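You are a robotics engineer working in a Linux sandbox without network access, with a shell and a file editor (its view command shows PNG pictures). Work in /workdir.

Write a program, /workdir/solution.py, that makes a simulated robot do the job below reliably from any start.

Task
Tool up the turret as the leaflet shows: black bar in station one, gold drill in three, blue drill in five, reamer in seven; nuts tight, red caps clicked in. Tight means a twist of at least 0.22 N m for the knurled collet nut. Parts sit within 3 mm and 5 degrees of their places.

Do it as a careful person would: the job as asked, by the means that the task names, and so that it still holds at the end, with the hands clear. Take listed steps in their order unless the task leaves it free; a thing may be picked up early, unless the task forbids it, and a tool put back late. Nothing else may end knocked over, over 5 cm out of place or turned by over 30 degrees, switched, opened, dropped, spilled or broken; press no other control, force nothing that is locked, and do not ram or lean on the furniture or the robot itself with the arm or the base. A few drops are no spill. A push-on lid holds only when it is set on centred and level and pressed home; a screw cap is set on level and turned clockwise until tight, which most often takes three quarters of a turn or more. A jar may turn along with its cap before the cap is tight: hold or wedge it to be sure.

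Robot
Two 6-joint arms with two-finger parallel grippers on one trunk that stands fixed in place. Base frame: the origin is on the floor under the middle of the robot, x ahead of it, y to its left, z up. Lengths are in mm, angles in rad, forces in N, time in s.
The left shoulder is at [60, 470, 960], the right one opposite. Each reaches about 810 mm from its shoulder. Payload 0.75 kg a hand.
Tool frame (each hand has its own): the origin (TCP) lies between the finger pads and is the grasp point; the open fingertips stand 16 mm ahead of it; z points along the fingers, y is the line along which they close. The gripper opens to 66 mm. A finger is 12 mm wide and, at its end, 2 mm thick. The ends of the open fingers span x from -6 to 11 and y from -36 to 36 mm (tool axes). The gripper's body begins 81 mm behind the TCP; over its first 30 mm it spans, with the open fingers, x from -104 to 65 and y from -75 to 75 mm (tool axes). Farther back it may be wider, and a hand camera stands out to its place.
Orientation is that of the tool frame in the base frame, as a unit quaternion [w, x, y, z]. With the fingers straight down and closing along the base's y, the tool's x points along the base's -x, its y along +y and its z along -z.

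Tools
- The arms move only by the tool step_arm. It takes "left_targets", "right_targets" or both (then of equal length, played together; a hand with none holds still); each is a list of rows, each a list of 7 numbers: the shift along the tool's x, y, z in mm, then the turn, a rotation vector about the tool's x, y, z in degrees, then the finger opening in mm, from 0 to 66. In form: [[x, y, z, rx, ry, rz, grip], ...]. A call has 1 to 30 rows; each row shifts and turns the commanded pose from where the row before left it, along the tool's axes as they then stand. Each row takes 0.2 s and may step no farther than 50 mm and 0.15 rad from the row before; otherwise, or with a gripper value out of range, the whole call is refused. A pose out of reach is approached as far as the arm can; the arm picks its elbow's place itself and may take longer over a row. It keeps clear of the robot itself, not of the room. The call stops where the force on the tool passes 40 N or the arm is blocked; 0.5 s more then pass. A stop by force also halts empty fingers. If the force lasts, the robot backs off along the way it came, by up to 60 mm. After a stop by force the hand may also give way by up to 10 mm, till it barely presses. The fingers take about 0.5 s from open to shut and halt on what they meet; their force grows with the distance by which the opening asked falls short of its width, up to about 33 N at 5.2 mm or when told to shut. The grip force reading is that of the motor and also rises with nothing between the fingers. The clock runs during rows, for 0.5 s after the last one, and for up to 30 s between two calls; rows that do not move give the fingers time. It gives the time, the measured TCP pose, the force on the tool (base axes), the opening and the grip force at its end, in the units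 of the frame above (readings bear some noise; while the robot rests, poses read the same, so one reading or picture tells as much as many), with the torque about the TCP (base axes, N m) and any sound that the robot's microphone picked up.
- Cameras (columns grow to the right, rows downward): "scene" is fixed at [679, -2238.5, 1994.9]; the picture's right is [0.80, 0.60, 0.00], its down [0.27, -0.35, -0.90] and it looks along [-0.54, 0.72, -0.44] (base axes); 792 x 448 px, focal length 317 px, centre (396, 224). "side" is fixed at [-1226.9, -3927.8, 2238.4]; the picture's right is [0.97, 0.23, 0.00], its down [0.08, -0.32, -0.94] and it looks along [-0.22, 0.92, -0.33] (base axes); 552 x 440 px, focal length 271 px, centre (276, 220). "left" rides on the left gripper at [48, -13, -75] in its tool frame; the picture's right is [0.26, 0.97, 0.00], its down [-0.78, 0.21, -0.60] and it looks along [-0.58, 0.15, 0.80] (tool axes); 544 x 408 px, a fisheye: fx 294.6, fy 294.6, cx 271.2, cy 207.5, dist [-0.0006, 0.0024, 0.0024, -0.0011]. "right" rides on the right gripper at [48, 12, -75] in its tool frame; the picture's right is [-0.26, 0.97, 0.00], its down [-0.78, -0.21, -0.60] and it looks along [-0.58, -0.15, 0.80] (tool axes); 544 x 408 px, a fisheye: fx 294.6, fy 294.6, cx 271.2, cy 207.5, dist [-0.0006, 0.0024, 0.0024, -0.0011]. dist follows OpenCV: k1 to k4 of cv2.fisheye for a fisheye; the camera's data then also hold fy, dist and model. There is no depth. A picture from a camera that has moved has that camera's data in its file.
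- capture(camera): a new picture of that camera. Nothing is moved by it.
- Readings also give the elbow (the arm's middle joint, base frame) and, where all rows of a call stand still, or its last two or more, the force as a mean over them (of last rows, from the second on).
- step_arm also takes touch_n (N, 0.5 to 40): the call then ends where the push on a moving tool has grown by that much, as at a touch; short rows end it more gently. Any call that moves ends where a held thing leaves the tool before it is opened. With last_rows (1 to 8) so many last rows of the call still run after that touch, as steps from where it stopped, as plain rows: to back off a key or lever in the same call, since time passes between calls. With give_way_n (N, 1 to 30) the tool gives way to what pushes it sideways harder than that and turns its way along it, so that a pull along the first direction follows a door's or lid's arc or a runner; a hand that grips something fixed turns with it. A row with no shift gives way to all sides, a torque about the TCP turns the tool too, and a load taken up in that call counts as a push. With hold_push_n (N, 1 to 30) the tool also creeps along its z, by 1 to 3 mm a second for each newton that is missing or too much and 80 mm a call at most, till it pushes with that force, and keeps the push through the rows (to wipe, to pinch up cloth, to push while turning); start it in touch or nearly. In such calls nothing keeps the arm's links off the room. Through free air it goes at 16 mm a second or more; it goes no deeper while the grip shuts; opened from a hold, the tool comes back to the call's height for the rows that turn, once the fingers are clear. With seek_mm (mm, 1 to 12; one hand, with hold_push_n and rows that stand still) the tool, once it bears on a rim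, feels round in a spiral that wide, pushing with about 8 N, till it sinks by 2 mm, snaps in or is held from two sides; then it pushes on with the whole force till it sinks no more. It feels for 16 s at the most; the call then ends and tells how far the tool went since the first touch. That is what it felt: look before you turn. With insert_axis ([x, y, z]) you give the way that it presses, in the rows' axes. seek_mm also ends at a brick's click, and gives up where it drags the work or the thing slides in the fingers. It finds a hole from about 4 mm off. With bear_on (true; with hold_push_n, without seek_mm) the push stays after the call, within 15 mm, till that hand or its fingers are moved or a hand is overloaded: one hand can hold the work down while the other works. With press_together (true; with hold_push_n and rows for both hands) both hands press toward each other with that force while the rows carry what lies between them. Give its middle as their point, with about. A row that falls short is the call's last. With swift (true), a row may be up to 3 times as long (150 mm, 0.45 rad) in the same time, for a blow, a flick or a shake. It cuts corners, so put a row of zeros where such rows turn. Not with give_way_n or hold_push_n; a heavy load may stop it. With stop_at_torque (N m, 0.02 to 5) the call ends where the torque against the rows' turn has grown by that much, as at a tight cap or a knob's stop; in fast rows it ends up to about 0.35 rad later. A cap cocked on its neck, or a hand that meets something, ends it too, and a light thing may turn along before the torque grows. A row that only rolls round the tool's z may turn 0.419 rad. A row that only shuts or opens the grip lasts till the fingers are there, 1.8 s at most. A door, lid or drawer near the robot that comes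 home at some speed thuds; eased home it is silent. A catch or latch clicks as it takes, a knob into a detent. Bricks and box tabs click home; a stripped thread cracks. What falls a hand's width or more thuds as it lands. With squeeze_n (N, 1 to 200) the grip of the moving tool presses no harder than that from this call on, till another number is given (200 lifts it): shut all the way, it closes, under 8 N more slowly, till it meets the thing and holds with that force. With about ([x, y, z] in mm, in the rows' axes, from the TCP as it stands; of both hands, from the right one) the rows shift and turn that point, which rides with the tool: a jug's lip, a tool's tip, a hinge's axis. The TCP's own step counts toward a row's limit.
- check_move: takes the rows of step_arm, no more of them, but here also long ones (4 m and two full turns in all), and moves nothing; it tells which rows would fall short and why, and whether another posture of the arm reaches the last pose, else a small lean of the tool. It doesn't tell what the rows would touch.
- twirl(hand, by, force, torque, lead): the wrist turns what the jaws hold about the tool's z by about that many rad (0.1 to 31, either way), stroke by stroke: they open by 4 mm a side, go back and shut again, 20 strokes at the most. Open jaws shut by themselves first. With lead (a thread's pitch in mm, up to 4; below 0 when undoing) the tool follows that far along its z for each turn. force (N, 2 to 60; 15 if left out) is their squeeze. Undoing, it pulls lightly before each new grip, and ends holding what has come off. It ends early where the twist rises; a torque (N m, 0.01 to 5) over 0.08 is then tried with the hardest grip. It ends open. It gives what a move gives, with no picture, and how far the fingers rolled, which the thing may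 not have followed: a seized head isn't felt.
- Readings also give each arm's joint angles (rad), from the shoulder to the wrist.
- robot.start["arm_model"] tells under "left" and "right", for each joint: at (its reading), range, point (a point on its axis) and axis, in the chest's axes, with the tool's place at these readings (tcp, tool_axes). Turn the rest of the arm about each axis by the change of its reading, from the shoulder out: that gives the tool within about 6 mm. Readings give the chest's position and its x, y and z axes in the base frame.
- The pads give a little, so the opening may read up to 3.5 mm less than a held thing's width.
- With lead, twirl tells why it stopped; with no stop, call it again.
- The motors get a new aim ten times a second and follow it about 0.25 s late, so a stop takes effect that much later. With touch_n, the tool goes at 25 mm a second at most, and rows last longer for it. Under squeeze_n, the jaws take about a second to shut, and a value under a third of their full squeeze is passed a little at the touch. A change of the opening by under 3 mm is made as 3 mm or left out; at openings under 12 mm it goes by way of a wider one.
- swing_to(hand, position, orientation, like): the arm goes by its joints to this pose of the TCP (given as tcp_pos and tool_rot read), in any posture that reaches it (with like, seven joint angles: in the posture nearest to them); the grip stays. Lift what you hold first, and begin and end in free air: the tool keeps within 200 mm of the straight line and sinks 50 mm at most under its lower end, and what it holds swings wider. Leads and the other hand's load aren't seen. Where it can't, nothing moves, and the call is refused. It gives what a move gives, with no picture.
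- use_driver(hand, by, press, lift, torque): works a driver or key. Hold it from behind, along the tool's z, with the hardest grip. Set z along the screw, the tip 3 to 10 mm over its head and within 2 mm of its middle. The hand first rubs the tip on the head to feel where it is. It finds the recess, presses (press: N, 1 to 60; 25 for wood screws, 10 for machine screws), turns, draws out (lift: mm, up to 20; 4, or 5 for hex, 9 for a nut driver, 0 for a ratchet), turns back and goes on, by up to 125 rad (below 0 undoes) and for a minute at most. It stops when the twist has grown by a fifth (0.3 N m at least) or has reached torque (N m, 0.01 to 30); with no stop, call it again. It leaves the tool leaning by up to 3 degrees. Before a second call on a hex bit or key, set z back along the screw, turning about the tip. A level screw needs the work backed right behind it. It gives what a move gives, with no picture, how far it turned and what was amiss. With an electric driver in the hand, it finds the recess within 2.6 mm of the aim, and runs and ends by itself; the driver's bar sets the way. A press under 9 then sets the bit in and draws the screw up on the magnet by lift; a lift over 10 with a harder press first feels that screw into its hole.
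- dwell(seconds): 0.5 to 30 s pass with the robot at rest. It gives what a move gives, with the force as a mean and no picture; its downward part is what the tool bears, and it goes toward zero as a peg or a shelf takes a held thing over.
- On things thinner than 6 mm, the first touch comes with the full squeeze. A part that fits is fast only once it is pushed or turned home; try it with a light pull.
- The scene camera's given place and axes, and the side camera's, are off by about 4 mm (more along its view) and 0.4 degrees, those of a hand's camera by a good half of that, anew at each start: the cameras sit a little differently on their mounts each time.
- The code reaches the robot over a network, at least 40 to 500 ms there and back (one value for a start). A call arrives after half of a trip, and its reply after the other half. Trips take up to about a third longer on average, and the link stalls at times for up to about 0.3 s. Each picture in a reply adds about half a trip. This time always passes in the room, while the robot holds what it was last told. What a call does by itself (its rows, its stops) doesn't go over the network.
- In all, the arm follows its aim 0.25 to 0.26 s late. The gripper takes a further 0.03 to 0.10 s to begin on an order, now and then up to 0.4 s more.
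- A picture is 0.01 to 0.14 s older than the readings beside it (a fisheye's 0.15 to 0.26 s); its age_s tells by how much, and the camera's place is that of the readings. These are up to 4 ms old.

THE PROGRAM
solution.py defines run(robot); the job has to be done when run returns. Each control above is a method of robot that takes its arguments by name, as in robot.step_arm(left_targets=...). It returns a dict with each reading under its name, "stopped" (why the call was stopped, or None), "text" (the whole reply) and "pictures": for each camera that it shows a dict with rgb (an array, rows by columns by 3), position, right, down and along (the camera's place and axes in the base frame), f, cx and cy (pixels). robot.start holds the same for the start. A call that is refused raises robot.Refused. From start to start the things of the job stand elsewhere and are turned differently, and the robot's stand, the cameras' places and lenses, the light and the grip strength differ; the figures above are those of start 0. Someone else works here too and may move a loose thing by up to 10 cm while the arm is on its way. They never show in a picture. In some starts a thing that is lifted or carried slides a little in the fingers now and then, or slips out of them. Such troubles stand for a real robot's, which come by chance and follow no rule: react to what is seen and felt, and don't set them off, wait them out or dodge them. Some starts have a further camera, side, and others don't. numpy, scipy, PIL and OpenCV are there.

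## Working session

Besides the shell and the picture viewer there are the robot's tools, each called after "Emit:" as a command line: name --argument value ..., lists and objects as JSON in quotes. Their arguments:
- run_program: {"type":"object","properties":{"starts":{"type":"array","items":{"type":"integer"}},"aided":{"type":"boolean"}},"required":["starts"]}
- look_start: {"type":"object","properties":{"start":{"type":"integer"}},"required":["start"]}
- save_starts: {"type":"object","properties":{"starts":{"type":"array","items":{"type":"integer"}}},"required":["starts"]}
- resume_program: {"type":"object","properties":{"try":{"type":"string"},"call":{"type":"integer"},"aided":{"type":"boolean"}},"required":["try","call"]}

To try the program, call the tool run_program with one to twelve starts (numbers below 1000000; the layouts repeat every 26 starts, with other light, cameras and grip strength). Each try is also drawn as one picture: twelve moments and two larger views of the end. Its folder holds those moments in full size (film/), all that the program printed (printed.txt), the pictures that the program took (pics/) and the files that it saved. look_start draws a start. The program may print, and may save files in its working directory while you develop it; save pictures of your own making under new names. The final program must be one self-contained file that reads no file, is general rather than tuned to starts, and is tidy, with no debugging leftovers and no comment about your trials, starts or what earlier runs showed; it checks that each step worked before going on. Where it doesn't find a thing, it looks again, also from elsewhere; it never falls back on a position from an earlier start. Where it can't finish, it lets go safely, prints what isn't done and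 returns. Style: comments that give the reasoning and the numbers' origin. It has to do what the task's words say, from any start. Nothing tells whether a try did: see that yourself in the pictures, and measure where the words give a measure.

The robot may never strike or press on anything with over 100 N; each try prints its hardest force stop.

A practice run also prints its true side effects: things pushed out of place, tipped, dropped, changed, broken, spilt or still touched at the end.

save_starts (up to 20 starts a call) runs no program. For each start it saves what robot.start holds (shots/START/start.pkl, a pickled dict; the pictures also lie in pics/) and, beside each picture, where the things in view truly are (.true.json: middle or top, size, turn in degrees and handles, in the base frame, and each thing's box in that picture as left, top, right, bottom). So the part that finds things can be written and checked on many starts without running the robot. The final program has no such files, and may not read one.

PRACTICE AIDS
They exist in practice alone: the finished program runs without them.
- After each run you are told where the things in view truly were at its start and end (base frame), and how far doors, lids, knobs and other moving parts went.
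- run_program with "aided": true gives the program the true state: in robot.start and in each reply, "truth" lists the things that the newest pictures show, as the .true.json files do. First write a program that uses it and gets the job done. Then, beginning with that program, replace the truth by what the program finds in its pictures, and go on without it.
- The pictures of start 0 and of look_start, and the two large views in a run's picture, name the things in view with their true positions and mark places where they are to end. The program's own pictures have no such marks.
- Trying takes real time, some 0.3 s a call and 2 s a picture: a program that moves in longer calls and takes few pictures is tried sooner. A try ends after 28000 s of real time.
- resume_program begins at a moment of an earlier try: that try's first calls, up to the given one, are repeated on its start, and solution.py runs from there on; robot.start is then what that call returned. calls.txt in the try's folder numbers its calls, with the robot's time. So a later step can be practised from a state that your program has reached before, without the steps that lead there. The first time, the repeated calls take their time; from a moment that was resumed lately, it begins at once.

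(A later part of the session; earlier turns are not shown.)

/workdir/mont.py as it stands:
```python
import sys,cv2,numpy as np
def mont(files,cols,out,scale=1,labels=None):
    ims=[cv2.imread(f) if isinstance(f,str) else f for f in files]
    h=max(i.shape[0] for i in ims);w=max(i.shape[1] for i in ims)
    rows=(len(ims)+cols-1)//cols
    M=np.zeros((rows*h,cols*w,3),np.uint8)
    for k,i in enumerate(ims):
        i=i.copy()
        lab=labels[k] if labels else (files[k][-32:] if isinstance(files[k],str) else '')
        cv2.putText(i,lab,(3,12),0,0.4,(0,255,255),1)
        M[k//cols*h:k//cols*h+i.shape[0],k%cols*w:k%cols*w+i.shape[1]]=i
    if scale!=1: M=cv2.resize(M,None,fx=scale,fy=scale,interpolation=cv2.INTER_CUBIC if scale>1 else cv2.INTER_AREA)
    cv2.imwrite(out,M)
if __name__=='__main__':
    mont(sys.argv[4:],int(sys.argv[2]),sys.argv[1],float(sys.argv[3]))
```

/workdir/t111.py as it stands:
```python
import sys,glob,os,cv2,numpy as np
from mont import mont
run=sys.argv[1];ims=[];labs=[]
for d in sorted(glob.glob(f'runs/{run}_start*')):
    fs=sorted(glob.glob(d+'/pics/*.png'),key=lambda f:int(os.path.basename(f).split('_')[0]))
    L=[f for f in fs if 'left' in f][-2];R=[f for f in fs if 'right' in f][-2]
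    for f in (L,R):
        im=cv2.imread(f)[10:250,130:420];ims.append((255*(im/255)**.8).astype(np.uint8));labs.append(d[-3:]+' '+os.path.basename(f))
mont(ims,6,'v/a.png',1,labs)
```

View /workdir/v/a.png

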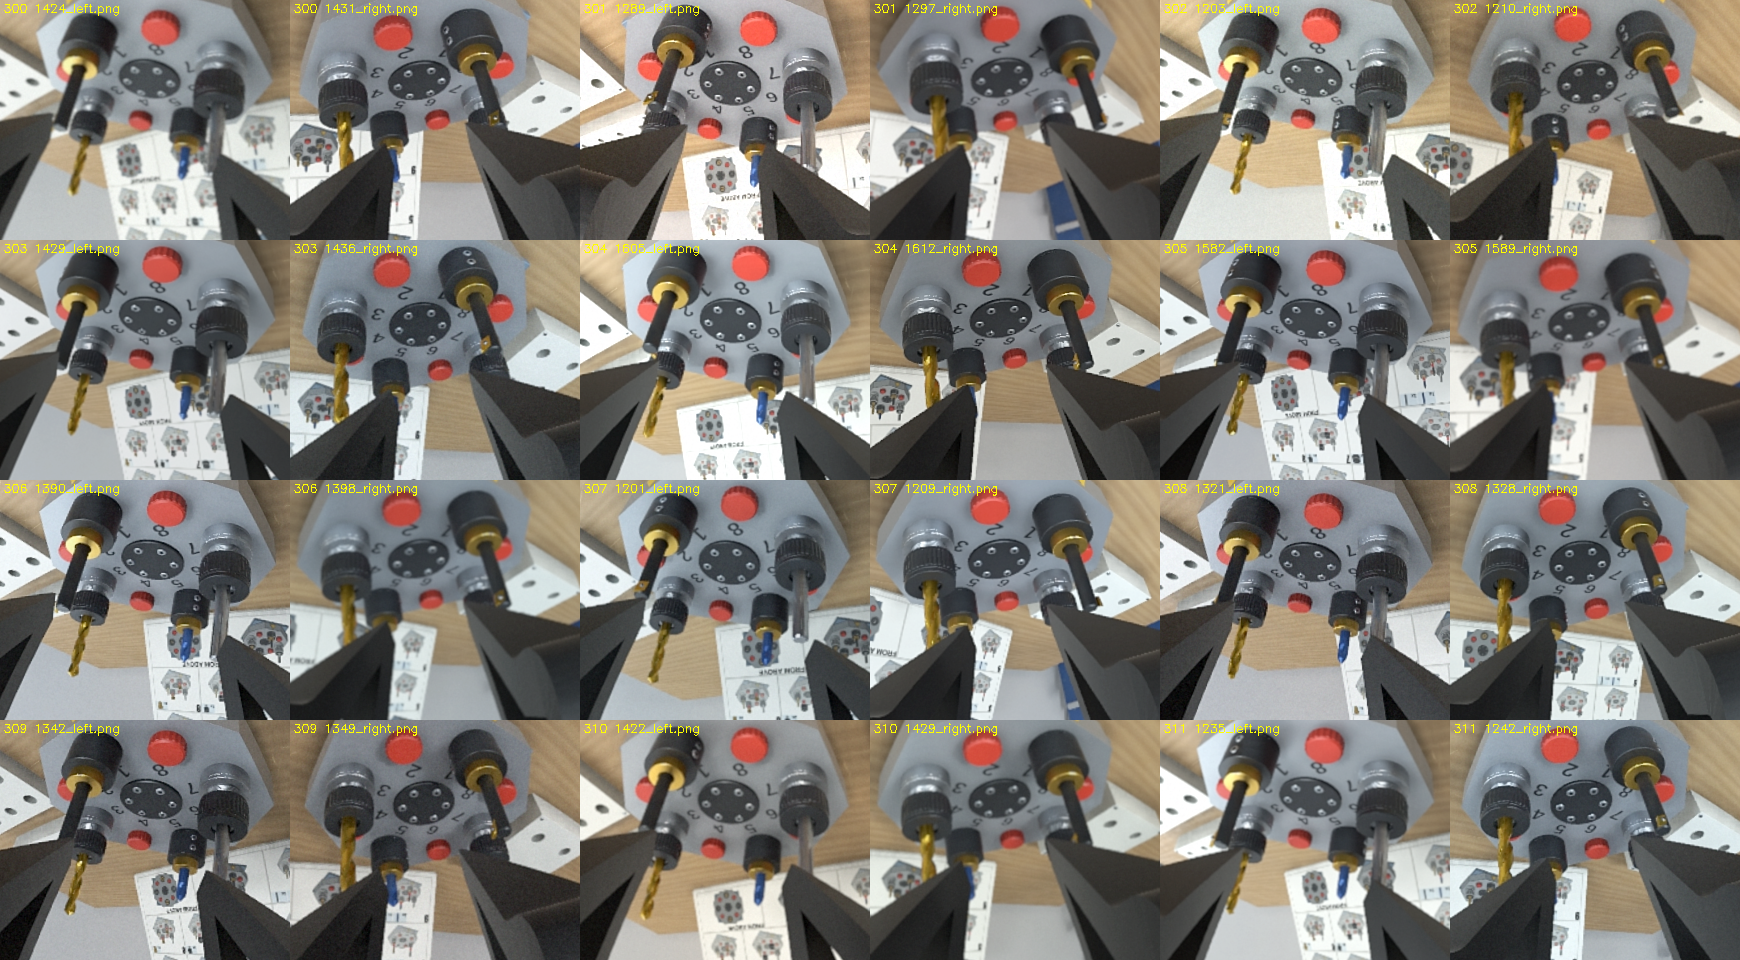

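Emit:
run_program --starts '[312,313,314,315,316,317,318,319,320,321,324,325]' --aided false

```text
start 312: the program ran to its end; ended at 2079 s after 1179 calls; force stops 1, the hardest at 40 N; side effects: none; picture: runs/068_start312/film.png
truly, at the start (base frame, mm): boring holder middle [600.0, 212.0, 775.0], turned -49.0 degrees; reducing sleeve middle [688.0, -348.0, 759.0], turned 176.0 degrees; boring holder middle [310.0, 165.0, 775.0], turned 46.0 degrees; reducing sleeve middle [286.0, -203.0, 759.0], turned -85.0 degrees; collet holder middle [322.0, 278.0, 778.0], turned 54.0 degrees; spring collet middle [284.0, -406.0, 759.0], turned -131.0 degrees; collet holder middle [572.0, 109.0, 785.0], turned 149.0 degrees; spring collet middle [279.0, -319.0, 759.0], turned -157.0 degrees; twist drill middle [505.0, -273.0, 801.0], turned -90.0 degrees; boring bar middle [505.0, -327.0, 794.0], turned -90.0 degrees; reamer middle [505.0, -382.0, 796.0], turned -90.0 degrees; short spot drill middle [505.0, -438.0, 785.0], turned -90.0 degrees; knurled collet nut middle [279.0, -116.0, 753.0], turned 59.0 degrees; knurled collet nut middle [276.0, -12.0, 753.0], turned 45.0 degrees; blanking cap middle [590.0, -180.0, 754.0], turned -126.0 degrees; blanking cap middle [572.0, -239.0, 754.0], turned 8.0 degrees
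truly, at the end (base frame, mm): boring holder middle [362.0, -80.0, 801.0], turned -60.0 degrees; reducing sleeve middle [362.0, -79.0, 827.0], turned 83.0 degrees; boring holder middle [528.0, -80.0, 801.0], turned -5.0 degrees; reducing sleeve middle [527.0, -80.0, 827.0], turned 35.0 degrees; collet holder middle [445.0, -163.0, 804.0], turned -106.0 degrees; collet holder middle [445.0, 3.0, 804.0], turned 90.0 degrees; spring collet middle [445.0, 3.0, 835.0], turned 56.0 degrees; twist drill middle [444.0, -163.0, 872.0], turned 74.0 degrees; boring bar middle [363.0, -79.0, 855.0], turned 56.0 degrees; reamer middle [445.0, 3.0, 867.0], turned 143.0 degrees; short spot drill middle [528.0, -81.0, 846.0], turned 86.0 degrees; knurled collet nut middle [445.0, -163.0, 845.0], turned 7.0 degrees; knurled collet nut middle [445.0, 3.0, 845.0], turned 55.0 degrees; blanking cap middle [504.0, -139.0, 802.0], turned -117.0 degrees; blanking cap middle [386.0, -139.0, 802.0], turned 37.0 degrees; blanking cap middle [386.0, -21.0, 802.0], turned 57.0 degrees
At the spring collet of station 7: a spring collet has been moved.
The turret is tooled up.

start 313: the program ran to its end; ended at 2203 s after 1215 calls; force stops 0; side effects: none; picture: runs/068_start313/film.png
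truly, at the start (base frame, mm): boring holder middle [335.0, 404.0, 775.0], turned 148.0 degrees; reducing sleeve middle [320.0, 158.0, 759.0], turned 31.0 degrees; boring holder middle [554.0, 149.0, 775.0], turned 95.0 degrees; reducing sleeve middle [618.0, -342.0, 759.0], turned -47.0 degrees; collet holder middle [321.0, 204.0, 763.0], turned -90.0 degrees; spring collet middle [628.0, -267.0, 759.0], turned -46.0 degrees; collet holder middle [644.0, 341.0, 778.0], turned -71.0 degrees; spring collet middle [274.0, -158.0, 759.0], turned 151.0 degrees; twist drill middle [505.0, -173.0, 801.0], turned -90.0 degrees; boring bar middle [505.0, -227.0, 794.0], turned -90.0 degrees; reamer middle [505.0, -282.0, 796.0], turned -90.0 degrees; knurled collet nut middle [536.0, 411.0, 753.0], turned -13.0 degrees; knurled collet nut middle [296.0, 297.0, 753.0], turned 178.0 degrees; blanking cap middle [340.0, -363.0, 762.0], turned -127.0 degrees; blanking cap middle [444.0, -133.0, 754.0], turned 153.0 degrees; blanking cap middle [271.0, -214.0, 754.0], turned 0.0 degrees
truly, at the end (base frame, mm): boring holder middle [528.0, 20.0, 801.0], turned -8.0 degrees; reducing sleeve middle [529.0, 20.0, 827.0], turned -101.0 degrees; boring holder middle [362.0, 20.0, 801.0], turned 72.0 degrees; reducing sleeve middle [362.0, 21.0, 827.0], turned -15.0 degrees; collet holder middle [445.0, -63.0, 804.0], turned 92.0 degrees; collet holder middle [445.0, 103.0, 804.0], turned -79.0 degrees; spring collet middle [446.0, 102.0, 835.0], turned 42.0 degrees; twist drill middle [445.0, -64.0, 872.0], turned -116.0 degrees; boring bar middle [362.0, 21.0, 855.0], turned -173.0 degrees; reamer middle [446.0, 102.0, 867.0], turned -95.0 degrees; short spot drill middle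 [529.0, 20.0, 846.0], turned 180.0 degrees; knurled collet nut middle [445.0, 103.0, 845.0], turned 166.0 degrees; knurled collet nut middle [445.0, -63.0, 845.0], turned -54.0 degrees; blanking cap middle [504.0, -39.0, 802.0], turned 31.0 degrees; blanking cap middle [504.0, 79.0, 802.0], turned 170.0 degrees; blanking cap middle [386.0, -39.0, 802.0], turned 40.0 degrees
At the collet holder of station 3: the collet holder has slipped in the fingers.
The turret is tooled up.

start 314: the program ran to its end; ended at 2147 s after 1351 calls; force stops 4, the hardest at 40 N; side effects: none; picture: runs/068_start314/film.png
truly, at the start (base frame, mm): boring holder middle [509.0, 272.0, 775.0], turned 137.0 degrees; reducing sleeve middle [382.0, -34.0, 759.0], turned -36.0 degrees; boring holder middle [332.0, 98.0, 775.0], turned -17.0 degrees; reducing sleeve middle [639.0, -283.0, 759.0], turned 115.0 degrees; collet holder middle [425.0, 274.0, 778.0], turned 110.0 degrees; spring collet middle [371.0, -624.0, 759.0], turned 98.0 degrees; collet holder middle [640.0, 41.0, 778.0], turned 20.0 degrees; spring collet middle [321.0, -215.0, 759.0], turned -5.0 degrees; twist drill middle [555.0, -323.0, 801.0], turned -90.0 degrees; knurled collet nut middle [324.0, -129.0, 753.0], turned -42.0 degrees; knurled collet nut middle [496.0, 7.0, 753.0], turned 62.0 degrees; blanking cap middle [451.0, -599.0, 754.0], turned 71.0 degrees; blanking cap middle [373.0, -226.0, 754.0], turned -40.0 degrees; blanking cap middle [623.0, -396.0, 754.0], turned 7.0 degrees; blanking cap middle [319.0, -511.0, 754.0], turned -50.0 degrees
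truly, at the end (base frame, mm): boring holder middle [412.0, -130.0, 801.0], turned -162.0 degrees; reducing sleeve middle [412.0, -130.0, 827.0], turned -72.0 degrees; boring holder middle [578.0, -130.0, 801.0], turned -37.0 degrees; reducing sleeve middle [578.0, -129.0, 827.0], turned 154.0 degrees; collet holder middle [495.0, -47.0, 804.0], turned 49.0 degrees; collet holder middle [495.0, -213.0, 804.0], turned 148.0 degrees; twist drill middle [496.0, -213.0, 872.0], turned -87.0 degrees; boring bar middle [412.0, -130.0, 855.0], turned -61.0 degrees; reamer middle [495.0, -47.0, 867.0], turned -171.0 degrees; short spot drill middle [578.0, -129.0, 846.0], turned 55.0 degrees; knurled collet nut middle [495.0, -47.0, 845.0], turned 46.0 degrees; knurled collet nut middle [495.0, -213.0, 845.0], turned 19.0 degrees; blanking cap middle [436.0, -189.0, 802.0], turned 131.0 degrees; blanking cap middle [554.0, -71.0, 802.0], turned 142.0 degrees; blanking cap middle [436.0, -71.0, 802.0], turned -35.0 degrees; blanking cap middle [554.0, -189.0, 802.0], turned 82.0 degrees
At the collet holder of station 7: a collet holder has been moved.
The turret is tooled up.

start 315: the program ran to its end; ended at 1921 s after 1348 calls; force stops 1, the hardest at 40 N; side effects: none; picture: runs/068_start315/film.png
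truly, at the start (base frame, mm): boring holder middle [440.0, 299.0, 775.0], turned 180.0 degrees; reducing sleeve middle [735.0, -190.0, 759.0], turned -180.0 degrees; boring holder middle [378.0, 109.0, 775.0], turned 173.0 degrees; reducing sleeve middle [482.0, -414.0, 759.0], turned -146.0 degrees; collet holder middle [363.0, 344.0, 778.0], turned -130.0 degrees; spring collet middle [755.0, -350.0, 759.0], turned 109.0 degrees; collet holder middle [660.0, 129.0, 778.0], turned -146.0 degrees; twist drill middle [605.0, -173.0, 801.0], turned -90.0 degrees; boring bar middle [605.0, -227.0, 794.0], turned -90.0 degrees; reamer middle [605.0, -282.0, 796.0], turned -90.0 degrees; short spot drill middle [605.0, -338.0, 785.0], turned -90.0 degrees; knurled collet nut middle [564.0, 439.0, 753.0], turned 29.0 degrees; knurled collet nut middle [453.0, 175.0, 753.0], turned 19.0 degrees; blanking cap middle [392.0, -34.0, 754.0], turned -164.0 degrees; blanking cap middle [383.0, -262.0, 754.0], turned -64.0 degrees; blanking cap middle [387.0, -170.0, 754.0], turned -80.0 degrees
truly, at the end (base frame, mm): boring holder middle [628.0, 20.0, 801.0], turned -65.0 degrees; reducing sleeve middle [463.0, 20.0, 827.0], turned 158.0 degrees; boring holder middle [462.0, 20.0, 801.0], turned 165.0 degrees; reducing sleeve middle [629.0, 20.0, 827.0], turned -35.0 degrees; collet holder middle [545.0, 103.0, 804.0], turned -151.0 degrees; spring collet middle [546.0, -63.0, 835.0], turned 24.0 degrees; collet holder middle [545.0, -63.0, 804.0], turned 115.0 degrees; twist drill middle [546.0, -63.0, 872.0], turned -151.0 degrees; boring bar middle [463.0, 20.0, 855.0], turned -36.0 degrees; reamer middle [544.0, 103.0, 867.0], turned -161.0 degrees; short spot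 drill middle [629.0, 20.0, 846.0], turned 96.0 degrees; knurled collet nut middle [545.0, -63.0, 845.0], turned -115.0 degrees; knurled collet nut middle [545.0, 103.0, 845.0], turned -34.0 degrees; blanking cap middle [604.0, 79.0, 802.0], turned -180.0 degrees; blanking cap middle [604.0, -39.0, 802.0], turned 144.0 degrees; blanking cap middle [486.0, -39.0, 802.0], turned 123.0 degrees
At the reducing sleeve of station 1: the right arm was stopped in row 4 (right hand): the held thing left the tool; the commanded pose is now the measured one.
The turret is tooled up.

start 316: the program ran to its end; ended at 1893 s after 1229 calls; force stops 1, the hardest at 40 N; side effects: none; picture: runs/068_start316/film.png
truly, at the start (base frame, mm): boring holder middle [519.0, 326.0, 775.0], turned -127.0 degrees; reducing sleeve middle [297.0, -73.0, 759.0], turned 6.0 degrees; boring holder middle [591.0, 107.0, 775.0], turned 169.0 degrees; reducing sleeve middle [618.0, -398.0, 759.0], turned -12.0 degrees; collet holder middle [578.0, 27.0, 778.0], turned 60.0 degrees; spring collet middle [462.0, -215.0, 759.0], turned -105.0 degrees; collet holder middle [352.0, 299.0, 762.0], turned -151.0 degrees; twist drill middle [505.0, -272.0, 801.0], turned -90.0 degrees; boring bar middle [505.0, -327.0, 794.0], turned -90.0 degrees; knurled collet nut middle [318.0, 198.0, 753.0], turned -4.0 degrees; knurled collet nut middle [282.0, 104.0, 753.0], turned -147.0 degrees; blanking cap middle [398.0, -564.0, 754.0], turned -117.0 degrees; blanking cap middle [292.0, -197.0, 754.0], turned 19.0 degrees; blanking cap middle [578.0, -246.0, 754.0], turned -41.0 degrees; blanking cap middle [614.0, -524.0, 754.0], turned -125.0 degrees
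truly, at the end (base frame, mm): boring holder middle [362.0, -80.0, 801.0], turned 71.0 degrees; reducing sleeve middle [529.0, -80.0, 827.0], turned 80.0 degrees; boring holder middle [528.0, -80.0, 801.0], turned -112.0 degrees; reducing sleeve middle [363.0, -80.0, 827.0], turned 33.0 degrees; collet holder middle [445.0, 3.0, 804.0], turned 86.0 degrees; collet holder middle [445.0, -163.0, 804.0], turned -168.0 degrees; spring collet middle [445.0, 3.0, 835.0], turned -125.0 degrees; twist drill middle [445.0, -162.0, 872.0], turned -37.0 degrees; boring bar middle [363.0, -80.0, 855.0], turned -74.0 degrees; reamer middle [445.0, 3.0, 867.0], turned -167.0 degrees; short spot drill middle [529.0, -80.0, 846.0], turned 163.0 degrees; knurled collet nut middle [445.0, -163.0, 845.0], turned 34.0 degrees; knurled collet nut middle [445.0, 3.0, 845.0], turned 95.0 degrees; blanking cap middle [504.0, -138.0, 802.0], turned -114.0 degrees; blanking cap middle [386.0, -139.0, 802.0], turned 16.0 degrees; blanking cap middle [386.0, -21.0, 802.0], turned 17.0 degrees
At the boring holder of station 5: the right arm was stopped in row 4 (right hand): the held thing left the tool; the commanded pose is now the measured one.
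The turret is tooled up.

start 317: the program ran to its end; ended at 2287 s after 1351 calls; force stops 0; side effects: none; picture: runs/068_start317/film.png
truly, at the start (base frame, mm): boring holder middle [723.0, 285.0, 775.0], turned -117.0 degrees; reducing sleeve middle [335.0, 65.0, 759.0], turned -153.0 degrees; boring holder middle [372.0, 406.0, 775.0], turned 56.0 degrees; reducing sleeve middle [624.0, -130.0, 759.0], turned -112.0 degrees; collet holder middle [545.0, 376.0, 778.0], turned -31.0 degrees; spring collet middle [510.0, -208.0, 759.0], turned 59.0 degrees; collet holder middle [572.0, 159.0, 778.0], turned 113.0 degrees; spring collet middle [745.0, -263.0, 759.0], turned 124.0 degrees; knurled collet nut middle [375.0, 148.0, 753.0], turned 26.0 degrees; knurled collet nut middle [343.0, 287.0, 753.0], turned 116.0 degrees; blanking cap middle [636.0, -287.0, 754.0], turned -25.0 degrees; blanking cap middle [333.0, -434.0, 754.0], turned 115.0 degrees; blanking cap middle [349.0, -105.0, 754.0], turned 37.0 degrees
truly, at the end (base frame, mm): boring holder middle [412.0, 20.0, 801.0], turned -123.0 degrees; reducing sleeve middle [411.0, 20.0, 827.0], turned -150.0 degrees; boring holder middle [578.0, 20.0, 801.0], turned 170.0 degrees; reducing sleeve middle [578.0, 19.0, 827.0], turned 85.0 degrees; collet holder middle [495.0, -63.0, 804.0], turned -88.0 degrees; spring collet middle [495.0, 103.0, 835.0], turned 165.0 degrees; collet holder middle [495.0, 103.0, 804.0], turned 122.0 degrees; twist drill middle [495.0, -64.0, 872.0], turned -47.0 degrees; boring bar middle [411.0, 20.0, 855.0], turned -137.0 degrees; reamer middle [495.0, 103.0, 867.0], turned -90.0 degrees; short spot drill middle [578.0, 20.0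, 846.0], turned -162.0 degrees; knurled collet nut middle [495.0, -63.0, 845.0], turned 165.0 degrees; knurled collet nut middle [495.0, 103.0, 845.0], turned -105.0 degrees; blanking cap middle [554.0, 79.0, 802.0], turned 30.0 degrees; blanking cap middle [554.0, -39.0, 802.0], turned 27.0 degrees; blanking cap middle [436.0, -39.0, 802.0], turned -71.0 degrees
At the red cap of station 6: a red cap has been moved.
At the collet holder of station 3: the left arm was stopped in row 3 (left hand): the held thing left the tool; the commanded pose is now the measured one.
The turret is tooled up.

start 318: the program ran to its end; ended at 2505 s after 1286 calls; force stops 0; side effects: none; picture: runs/068_start318/film.png
truly, at the start (base frame, mm): boring holder middle [291.0, 261.0, 775.0], turned 113.0 degrees; reducing sleeve middle [273.0, -190.0, 759.0], turned 75.0 degrees; boring holder middle [343.0, 166.0, 775.0], turned 94.0 degrees; reducing sleeve middle [352.0, -450.0, 759.0], turned -95.0 degrees; collet holder middle [536.0, 404.0, 778.0], turned -179.0 degrees; spring collet middle [458.0, -328.0, 759.0], turned 72.0 degrees; collet holder middle [417.0, 419.0, 763.0], turned -1.0 degrees; spring collet middle [627.0, -242.0, 759.0], turned -47.0 degrees; twist drill middle [505.0, -173.0, 801.0], turned -90.0 degrees; boring bar middle [505.0, -227.0, 794.0], turned -90.0 degrees; reamer middle [505.0, -282.0, 796.0], turned -90.0 degrees; knurled collet nut middle [289.0, -22.0, 753.0], turned -151.0 degrees; knurled collet nut middle [359.0, 285.0, 753.0], turned 2.0 degrees; blanking cap middle [287.0, -102.0, 754.0], turned 98.0 degrees; blanking cap middle [445.0, -119.0, 754.0], turned -99.0 degrees; blanking cap middle [650.0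, -371.0, 754.0], turned -56.0 degrees
truly, at the end (base frame, mm): boring holder middle [362.0, 20.0, 801.0], turned -32.0 degrees; reducing sleeve middle [528.0, 20.0, 827.0], turned -165.0 degrees; boring holder middle [528.0, 20.0, 801.0], turned -32.0 degrees; reducing sleeve middle [362.0, 20.0, 827.0], turned 56.0 degrees; collet holder middle [445.0, 103.0, 804.0], turned 28.0 degrees; collet holder middle [445.0, -63.0, 804.0], turned 120.0 degrees; spring collet middle [446.0, 103.0, 835.0], turned -62.0 degrees; twist drill middle [446.0, -63.0, 872.0], turned 158.0 degrees; boring bar middle [362.0, 20.0, 855.0], turned -150.0 degrees; reamer middle [446.0, 103.0, 867.0], turned -129.0 degrees; short spot drill middle [528.0, 21.0, 846.0], turned 165.0 degrees; knurled collet nut middle [445.0, -63.0, 845.0], turned 156.0 degrees; knurled collet nut middle [445.0, 103.0, 845.0], turned 137.0 degrees; blanking cap middle [386.0, -39.0, 802.0], turned 49.0 degrees; blanking cap middle [386.0, 79.0, 802.0], turned -146.0 degrees; blanking cap middle [504.0, -39.0, 802.0], turned -16.0 degrees
At the red cap of station 2: a red cap has been moved.
At the spring collet of station 3: the right arm was stopped in row 2 (right hand): the held thing left the tool; the commanded pose is now the measured one.
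At the gold drill of station 3: it is not seen in its seat.
The turret is tooled up.

start 319: the program ran to its end; ended at 2421 s after 1730 calls; force stops 0; side effects: none; picture: runs/068_start319/film.png
truly, at the start (base frame, mm): boring holder middle [342.0, 84.0, 775.0], turned 162.0 degrees; reducing sleeve middle [302.0, -143.0, 759.0], turned -104.0 degrees; boring holder middle [692.0, 343.0, 775.0], turned 180.0 degrees; reducing sleeve middle [647.0, 17.0, 759.0], turned -7.0 degrees; collet holder middle [346.0, 359.0, 778.0], turned -98.0 degrees; spring collet middle [632.0, -104.0, 759.0], turned -152.0 degrees; collet holder middle [608.0, 209.0, 778.0], turned 82.0 degrees; spring collet middle [300.0, -50.0, 759.0], turned -80.0 degrees; twist drill middle [555.0, -122.0, 801.0], turned -90.0 degrees; boring bar middle [555.0, -177.0, 794.0], turned -90.0 degrees; reamer middle [555.0, -232.0, 796.0], turned -90.0 degrees; short spot drill middle [555.0, -287.0, 785.0], turned -90.0 degrees; knurled collet nut middle [388.0, 423.0, 753.0], turned -4.0 degrees; knurled collet nut middle [341.0, 191.0, 753.0], turned 173.0 degrees; blanking cap middle [628.0, -226.0, 754.0], turned 75.0 degrees; blanking cap middle [357.0, 7.0, 754.0], turned 108.0 degrees
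truly, at the end (base frame, mm): boring holder middle [412.0, 70.0, 801.0], turned -177.0 degrees; reducing sleeve middle [578.0, 70.0, 827.0], turned -75.0 degrees; boring holder middle [578.0, 70.0, 801.0], turned 150.0 degrees; reducing sleeve middle [412.0, 71.0, 827.0], turned -8.0 degrees; collet holder middle [495.0, -13.0, 804.0], turned 3.0 degrees; collet holder middle [495.0, 153.0, 804.0], turned 131.0 degrees; twist drill middle [495.0, -14.0, 872.0], turned -137.0 degrees; boring bar middle [412.0, 71.0, 855.0], turned -131.0 degrees; reamer middle [495.0, 154.0, 867.0], turned 28.0 degrees; short spot drill middle [578.0, 70.0, 846.0], turned -168.0 degrees; knurled collet nut middle [495.0, 153.0, 845.0], turned -115.0 degrees; knurled collet nut middle [495.0, -13.0, 845.0], turned 167.0 degrees; blanking cap middle [436.0, 129.0, 802.0], turned -31.0 degrees; blanking cap middle [554.0, 12.0, 802.0], turned 45.0 degrees; blanking cap middle [554.0, 129.0, 802.0], turned -141.0 degrees; blanking cap middle [436.0, 11.0, 802.0], turned 150.0 degrees
At the collet nut of station 7: a collet nut has been moved.
At the collet nut of station 3: the left arm was stopped in row 1 (left hand): the held thing left the tool; the commanded pose is now the measured one.
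The turret is tooled up.

start 320: the program ran to its end; ended at 2010 s after 1373 calls; force stops 0; side effects: none; picture: runs/068_start320/film.png
truly, at the start (base frame, mm): boring holder middle [617.0, 421.0, 775.0], turned -55.0 degrees; reducing sleeve middle [426.0, -24.0, 759.0], turned -73.0 degrees; boring holder middle [586.0, 157.0, 775.0], turned 95.0 degrees; reducing sleeve middle [621.0, 94.0, 759.0], turned -108.0 degrees; collet holder middle [410.0, 468.0, 778.0], turned 118.0 degrees; spring collet middle [602.0, -269.0, 759.0], turned -115.0 degrees; collet holder middle [313.0, 297.0, 778.0], turned 130.0 degrees; spring collet middle [272.0, -212.0, 759.0], turned -70.0 degrees; twist drill middle [505.0, -72.0, 801.0], turned -90.0 degrees; boring bar middle [505.0, -127.0, 794.0], turned -90.0 degrees; reamer middle [505.0, -182.0, 796.0], turned -90.0 degrees; short spot drill middle [505.0, -237.0, 785.0], turned -90.0 degrees; knurled collet nut middle [511.0, 499.0, 753.0], turned -34.0 degrees; knurled collet nut middle [299.0, 380.0, 753.0], turned -53.0 degrees; blanking cap middle [297.0, 93.0, 754.0], turned 161.0 degrees; blanking cap middle [273.0, -9.0, 754.0], turned 179.0 degrees
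truly, at the end (base frame, mm): boring holder middle [528.0, 120.0, 801.0], turned -89.0 degrees; reducing sleeve middle [363.0, 120.0, 827.0], turned -94.0 degrees; boring holder middle [362.0, 120.0, 801.0], turned -124.0 degrees; reducing sleeve middle [528.0, 120.0, 827.0], turned -137.0 degrees; collet holder middle [445.0, 203.0, 804.0], turned -11.0 degrees; collet holder middle [445.0, 37.0, 804.0], turned 47.0 degrees; twist drill middle [444.0, 37.0, 872.0], turned 133.0 degrees; boring bar middle [363.0, 120.0, 855.0], turned -116.0 degrees; reamer middle [445.0, 203.0, 867.0], turned 17.0 degrees; short spot drill middle [528.0, 120.0, 846.0], turned -19.0 degrees; knurled collet nut middle [445.0, 203.0, 845.0], turned 176.0 degrees; knurled collet nut middle [445.0, 37.0, 845.0], turned -153.0 degrees; blanking cap middle [386.0, 179.0, 802.0], turned -65.0 degrees; blanking cap middle [504.0, 62.0, 802.0], turned -95.0 degrees; blanking cap middle [386.0, 61.0, 802.0], turned 49.0 degrees; blanking cap middle [504.0, 179.0, 802.0], turned -82.0 degrees
At the spring collet of station 7: it is not seen in its seat.
At the collet nut of station 3: a collet nut has been moved.
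The turret is tooled up.

start 321: the program ran to its end; ended at 1836 s after 1283 calls; force stops 0; side effects: none; picture: runs/068_start321/film.png
truly, at the start (base frame, mm): boring holder middle [553.0, 416.0, 775.0], turned -24.0 degrees; reducing sleeve middle [660.0, -38.0, 759.0], turned 12.0 degrees; boring holder middle [392.0, 181.0, 775.0], turned -90.0 degrees; reducing sleeve middle [717.0, -305.0, 759.0], turned -53.0 degrees; collet holder middle [386.0, 272.0, 778.0], turned 90.0 degrees; spring collet middle [451.0, -414.0, 759.0], turned 55.0 degrees; collet holder middle [584.0, 140.0, 778.0], turned -8.0 degrees; spring collet middle [494.0, -346.0, 759.0], turned -51.0 degrees; twist drill middle [555.0, -172.0, 801.0], turned -90.0 degrees; boring bar middle [555.0, -227.0, 794.0], turned -90.0 degrees; reamer middle [555.0, -282.0, 796.0], turned -90.0 degrees; short spot drill middle [555.0, -337.0, 785.0], turned -90.0 degrees; knurled collet nut middle [330.0, 386.0, 753.0], turned 171.0 degrees; knurled collet nut middle [658.0, 243.0, 753.0], turned 10.0 degrees; blanking cap middle [323.0, -217.0, 754.0], turned 116.0 degrees; blanking cap middle [667.0, -201.0, 754.0], turned 19.0 degrees
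truly, at the end (base frame, mm): boring holder middle [412.0, 20.0, 801.0], turned 20.0 degrees; reducing sleeve middle [412.0, 21.0, 827.0], turned -33.0 degrees; boring holder middle [578.0, 20.0, 801.0], turned 39.0 degrees; reducing sleeve middle [578.0, 20.0, 827.0], turned -81.0 degrees; collet holder middle [495.0, 104.0, 804.0], turned -78.0 degrees; spring collet middle [496.0, 104.0, 835.0], turned 73.0 degrees; collet holder middle [495.0, -63.0, 804.0], turned 76.0 degrees; twist drill middle [495.0, -63.0, 872.0], turned -63.0 degrees; boring bar middle [412.0, 21.0, 855.0], turned -133.0 degrees; reamer middle [496.0, 104.0, 867.0], turned -32.0 degrees; short spot drill middle [578.0, 21.0, 846.0], turned -167.0 degrees; knurled collet nut middle [495.0, -63.0, 845.0], turned -105.0 degrees; knurled collet nut middle [495.0, 104.0, 845.0], turned 25.0 degrees; blanking cap middle [554.0, -38.0, 802.0], turned -12.0 degrees; blanking cap middle [436.0, 79.0, 802.0], turned 31.0 degrees; blanking cap middle [436.0, -39.0, 802.0], turned -151.0 degrees
At the collet nut of station 7: the left arm was stopped in row 1 (left hand): the held thing left the tool; the commanded pose is now the measured one.
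The turret is tooled up.

start 324: the program ran to its end; ended at 1955 s after 1164 calls; force stops 0; side effects: none; picture: runs/068_start324/film.png
truly, at the start (base frame, mm): boring holder middle [347.0, 65.0, 775.0], turned 32.0 degrees; reducing sleeve middle [334.0, -52.0, 759.0], turned -163.0 degrees; boring holder middle [343.0, 148.0, 775.0], turned -10.0 degrees; reducing sleeve middle [317.0, -231.0, 759.0], turned 132.0 degrees; collet holder middle [682.0, 258.0, 778.0], turned -51.0 degrees; spring collet middle [350.0, -559.0, 759.0], turned 168.0 degrees; collet holder middle [455.0, 61.0, 778.0], turned -121.0 degrees; spring collet middle [601.0, -361.0, 759.0], turned -146.0 degrees; twist drill middle [555.0, -273.0, 801.0], turned -90.0 degrees; boring bar middle [555.0, -327.0, 794.0], turned -90.0 degrees; reamer middle [555.0, -382.0, 796.0], turned -90.0 degrees; short spot drill middle [555.0, -438.0, 785.0], turned -90.0 degrees; knurled collet nut middle [318.0, -154.0, 753.0], turned 156.0 degrees; knurled collet nut middle [404.0, 277.0, 753.0], turned -166.0 degrees; blanking cap middle [635.0, -472.0, 754.0], turned -56.0 degrees; blanking cap middle [460.0, -227.0, 754.0], turned 165.0 degrees
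truly, at the end (base frame, mm): boring holder middle [578.0, -80.0, 801.0], turned -12.0 degrees; reducing sleeve middle [412.0, -80.0, 827.0], turned 161.0 degrees; boring holder middle [412.0, -80.0, 801.0], turned 121.0 degrees; reducing sleeve middle [578.0, -80.0, 827.0], turned -13.0 degrees; collet holder middle [495.0, 3.0, 804.0], turned 41.0 degrees; collet holder middle [495.0, -163.0, 804.0], turned 30.0 degrees; twist drill middle [495.0, -162.0, 872.0], turned -9.0 degrees; boring bar middle [412.0, -80.0, 855.0], turned -71.0 degrees; reamer middle [496.0, 4.0, 867.0], turned -42.0 degrees; short spot drill middle [578.0, -80.0, 846.0], turned -172.0 degrees; knurled collet nut middle [495.0, -163.0, 845.0], turned 37.0 degrees; knurled collet nut middle [495.0, 3.0, 845.0], turned 15.0 degrees; blanking cap middle [554.0, -139.0, 802.0], turned -24.0 degrees; blanking cap middle [554.0, -21.0, 802.0], turned 128.0 degrees; blanking cap middle [436.0, -21.0, 802.0], turned 142.0 degrees; blanking cap middle [436.0, -139.0, 802.0], turned 147.0 degrees
The turret is tooled up.

start 325: the program ran to its end; ended at 2032 s after 1238 calls; force stops 0; side effects: none; picture: runs/068_start325/film.png
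truly, at the start (base frame, mm): boring holder middle [376.0, 106.0, 775.0], turned -15.0 degrees; reducing sleeve middle [705.0, -305.0, 759.0], turned -172.0 degrees; boring holder middle [398.0, 401.0, 775.0], turned -7.0 degrees; collet holder middle [640.0, 274.0, 778.0], turned -92.0 degrees; spring collet middle [511.0, -217.0, 759.0], turned 90.0 degrees; collet holder middle [576.0, 153.0, 762.0], turned -117.0 degrees; spring collet middle [319.0, -296.0, 759.0], turned -149.0 degrees; knurled collet nut middle [361.0, 204.0, 753.0], turned -164.0 degrees; knurled collet nut middle [384.0, 293.0, 753.0], turned 88.0 degrees; blanking cap middle [342.0, -87.0, 754.0], turned 77.0 degrees; blanking cap middle [329.0, -240.0, 754.0], turned 91.0 degrees; blanking cap middle [318.0, -387.0, 754.0], turned 20.0 degrees; blanking cap middle [330.0, 9.0, 754.0], turned -178.0 degrees
truly, at the end (base frame, mm): boring holder middle [412.0, 20.0, 801.0], turned -21.0 degrees; reducing sleeve middle [577.0, 20.0, 827.0], turned -133.0 degrees; boring holder middle [578.0, 20.0, 801.0], turned -146.0 degrees; reducing sleeve middle [412.0, 20.0, 827.0], turned -57.0 degrees; collet holder middle [495.0, 104.0, 804.0], turned -80.0 degrees; collet holder middle [495.0, -63.0, 804.0], turned -71.0 degrees; twist drill middle [496.0, -63.0, 872.0], turned -13.0 degrees; boring bar middle [412.0, 20.0, 855.0], turned 18.0 degrees; reamer middle [495.0, 104.0, 867.0], turned -106.0 degrees; short spot drill middle [578.0, 20.0, 846.0], turned -162.0 degrees; knurled collet nut middle [495.0, 104.0, 845.0], turned 16.0 degrees; knurled collet nut middle [495.0, -63.0, 845.0], turned -46.0 degrees; blanking cap middle [436.0, -39.0, 802.0], turned 49.0 degrees; blanking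 cap middle [436.0, 79.0, 802.0], turned -18.0 degrees; blanking cap middle [554.0, -38.0, 802.0], turned 166.0 degrees; blanking cap middle [554.0, 79.0, 802.0], turned 129.0 degrees
The turret is tooled up.
```

```bash
cd /workdir; python3 t111.py 068; grep -c . runs/067_start309/calls.txt; grep -n "force on the tool" runs/06[78]_start*/calls.txt | cut -c1-260 | head -30; head -5 runs/067_start309/calls.txt | cut -c1-200
```

```text
1287
1 3.0 s step_arm
2 6.1 s step_arm
3 9.8 s step_arm
4 9.9 s capture
5 12.9 s step_arm
```

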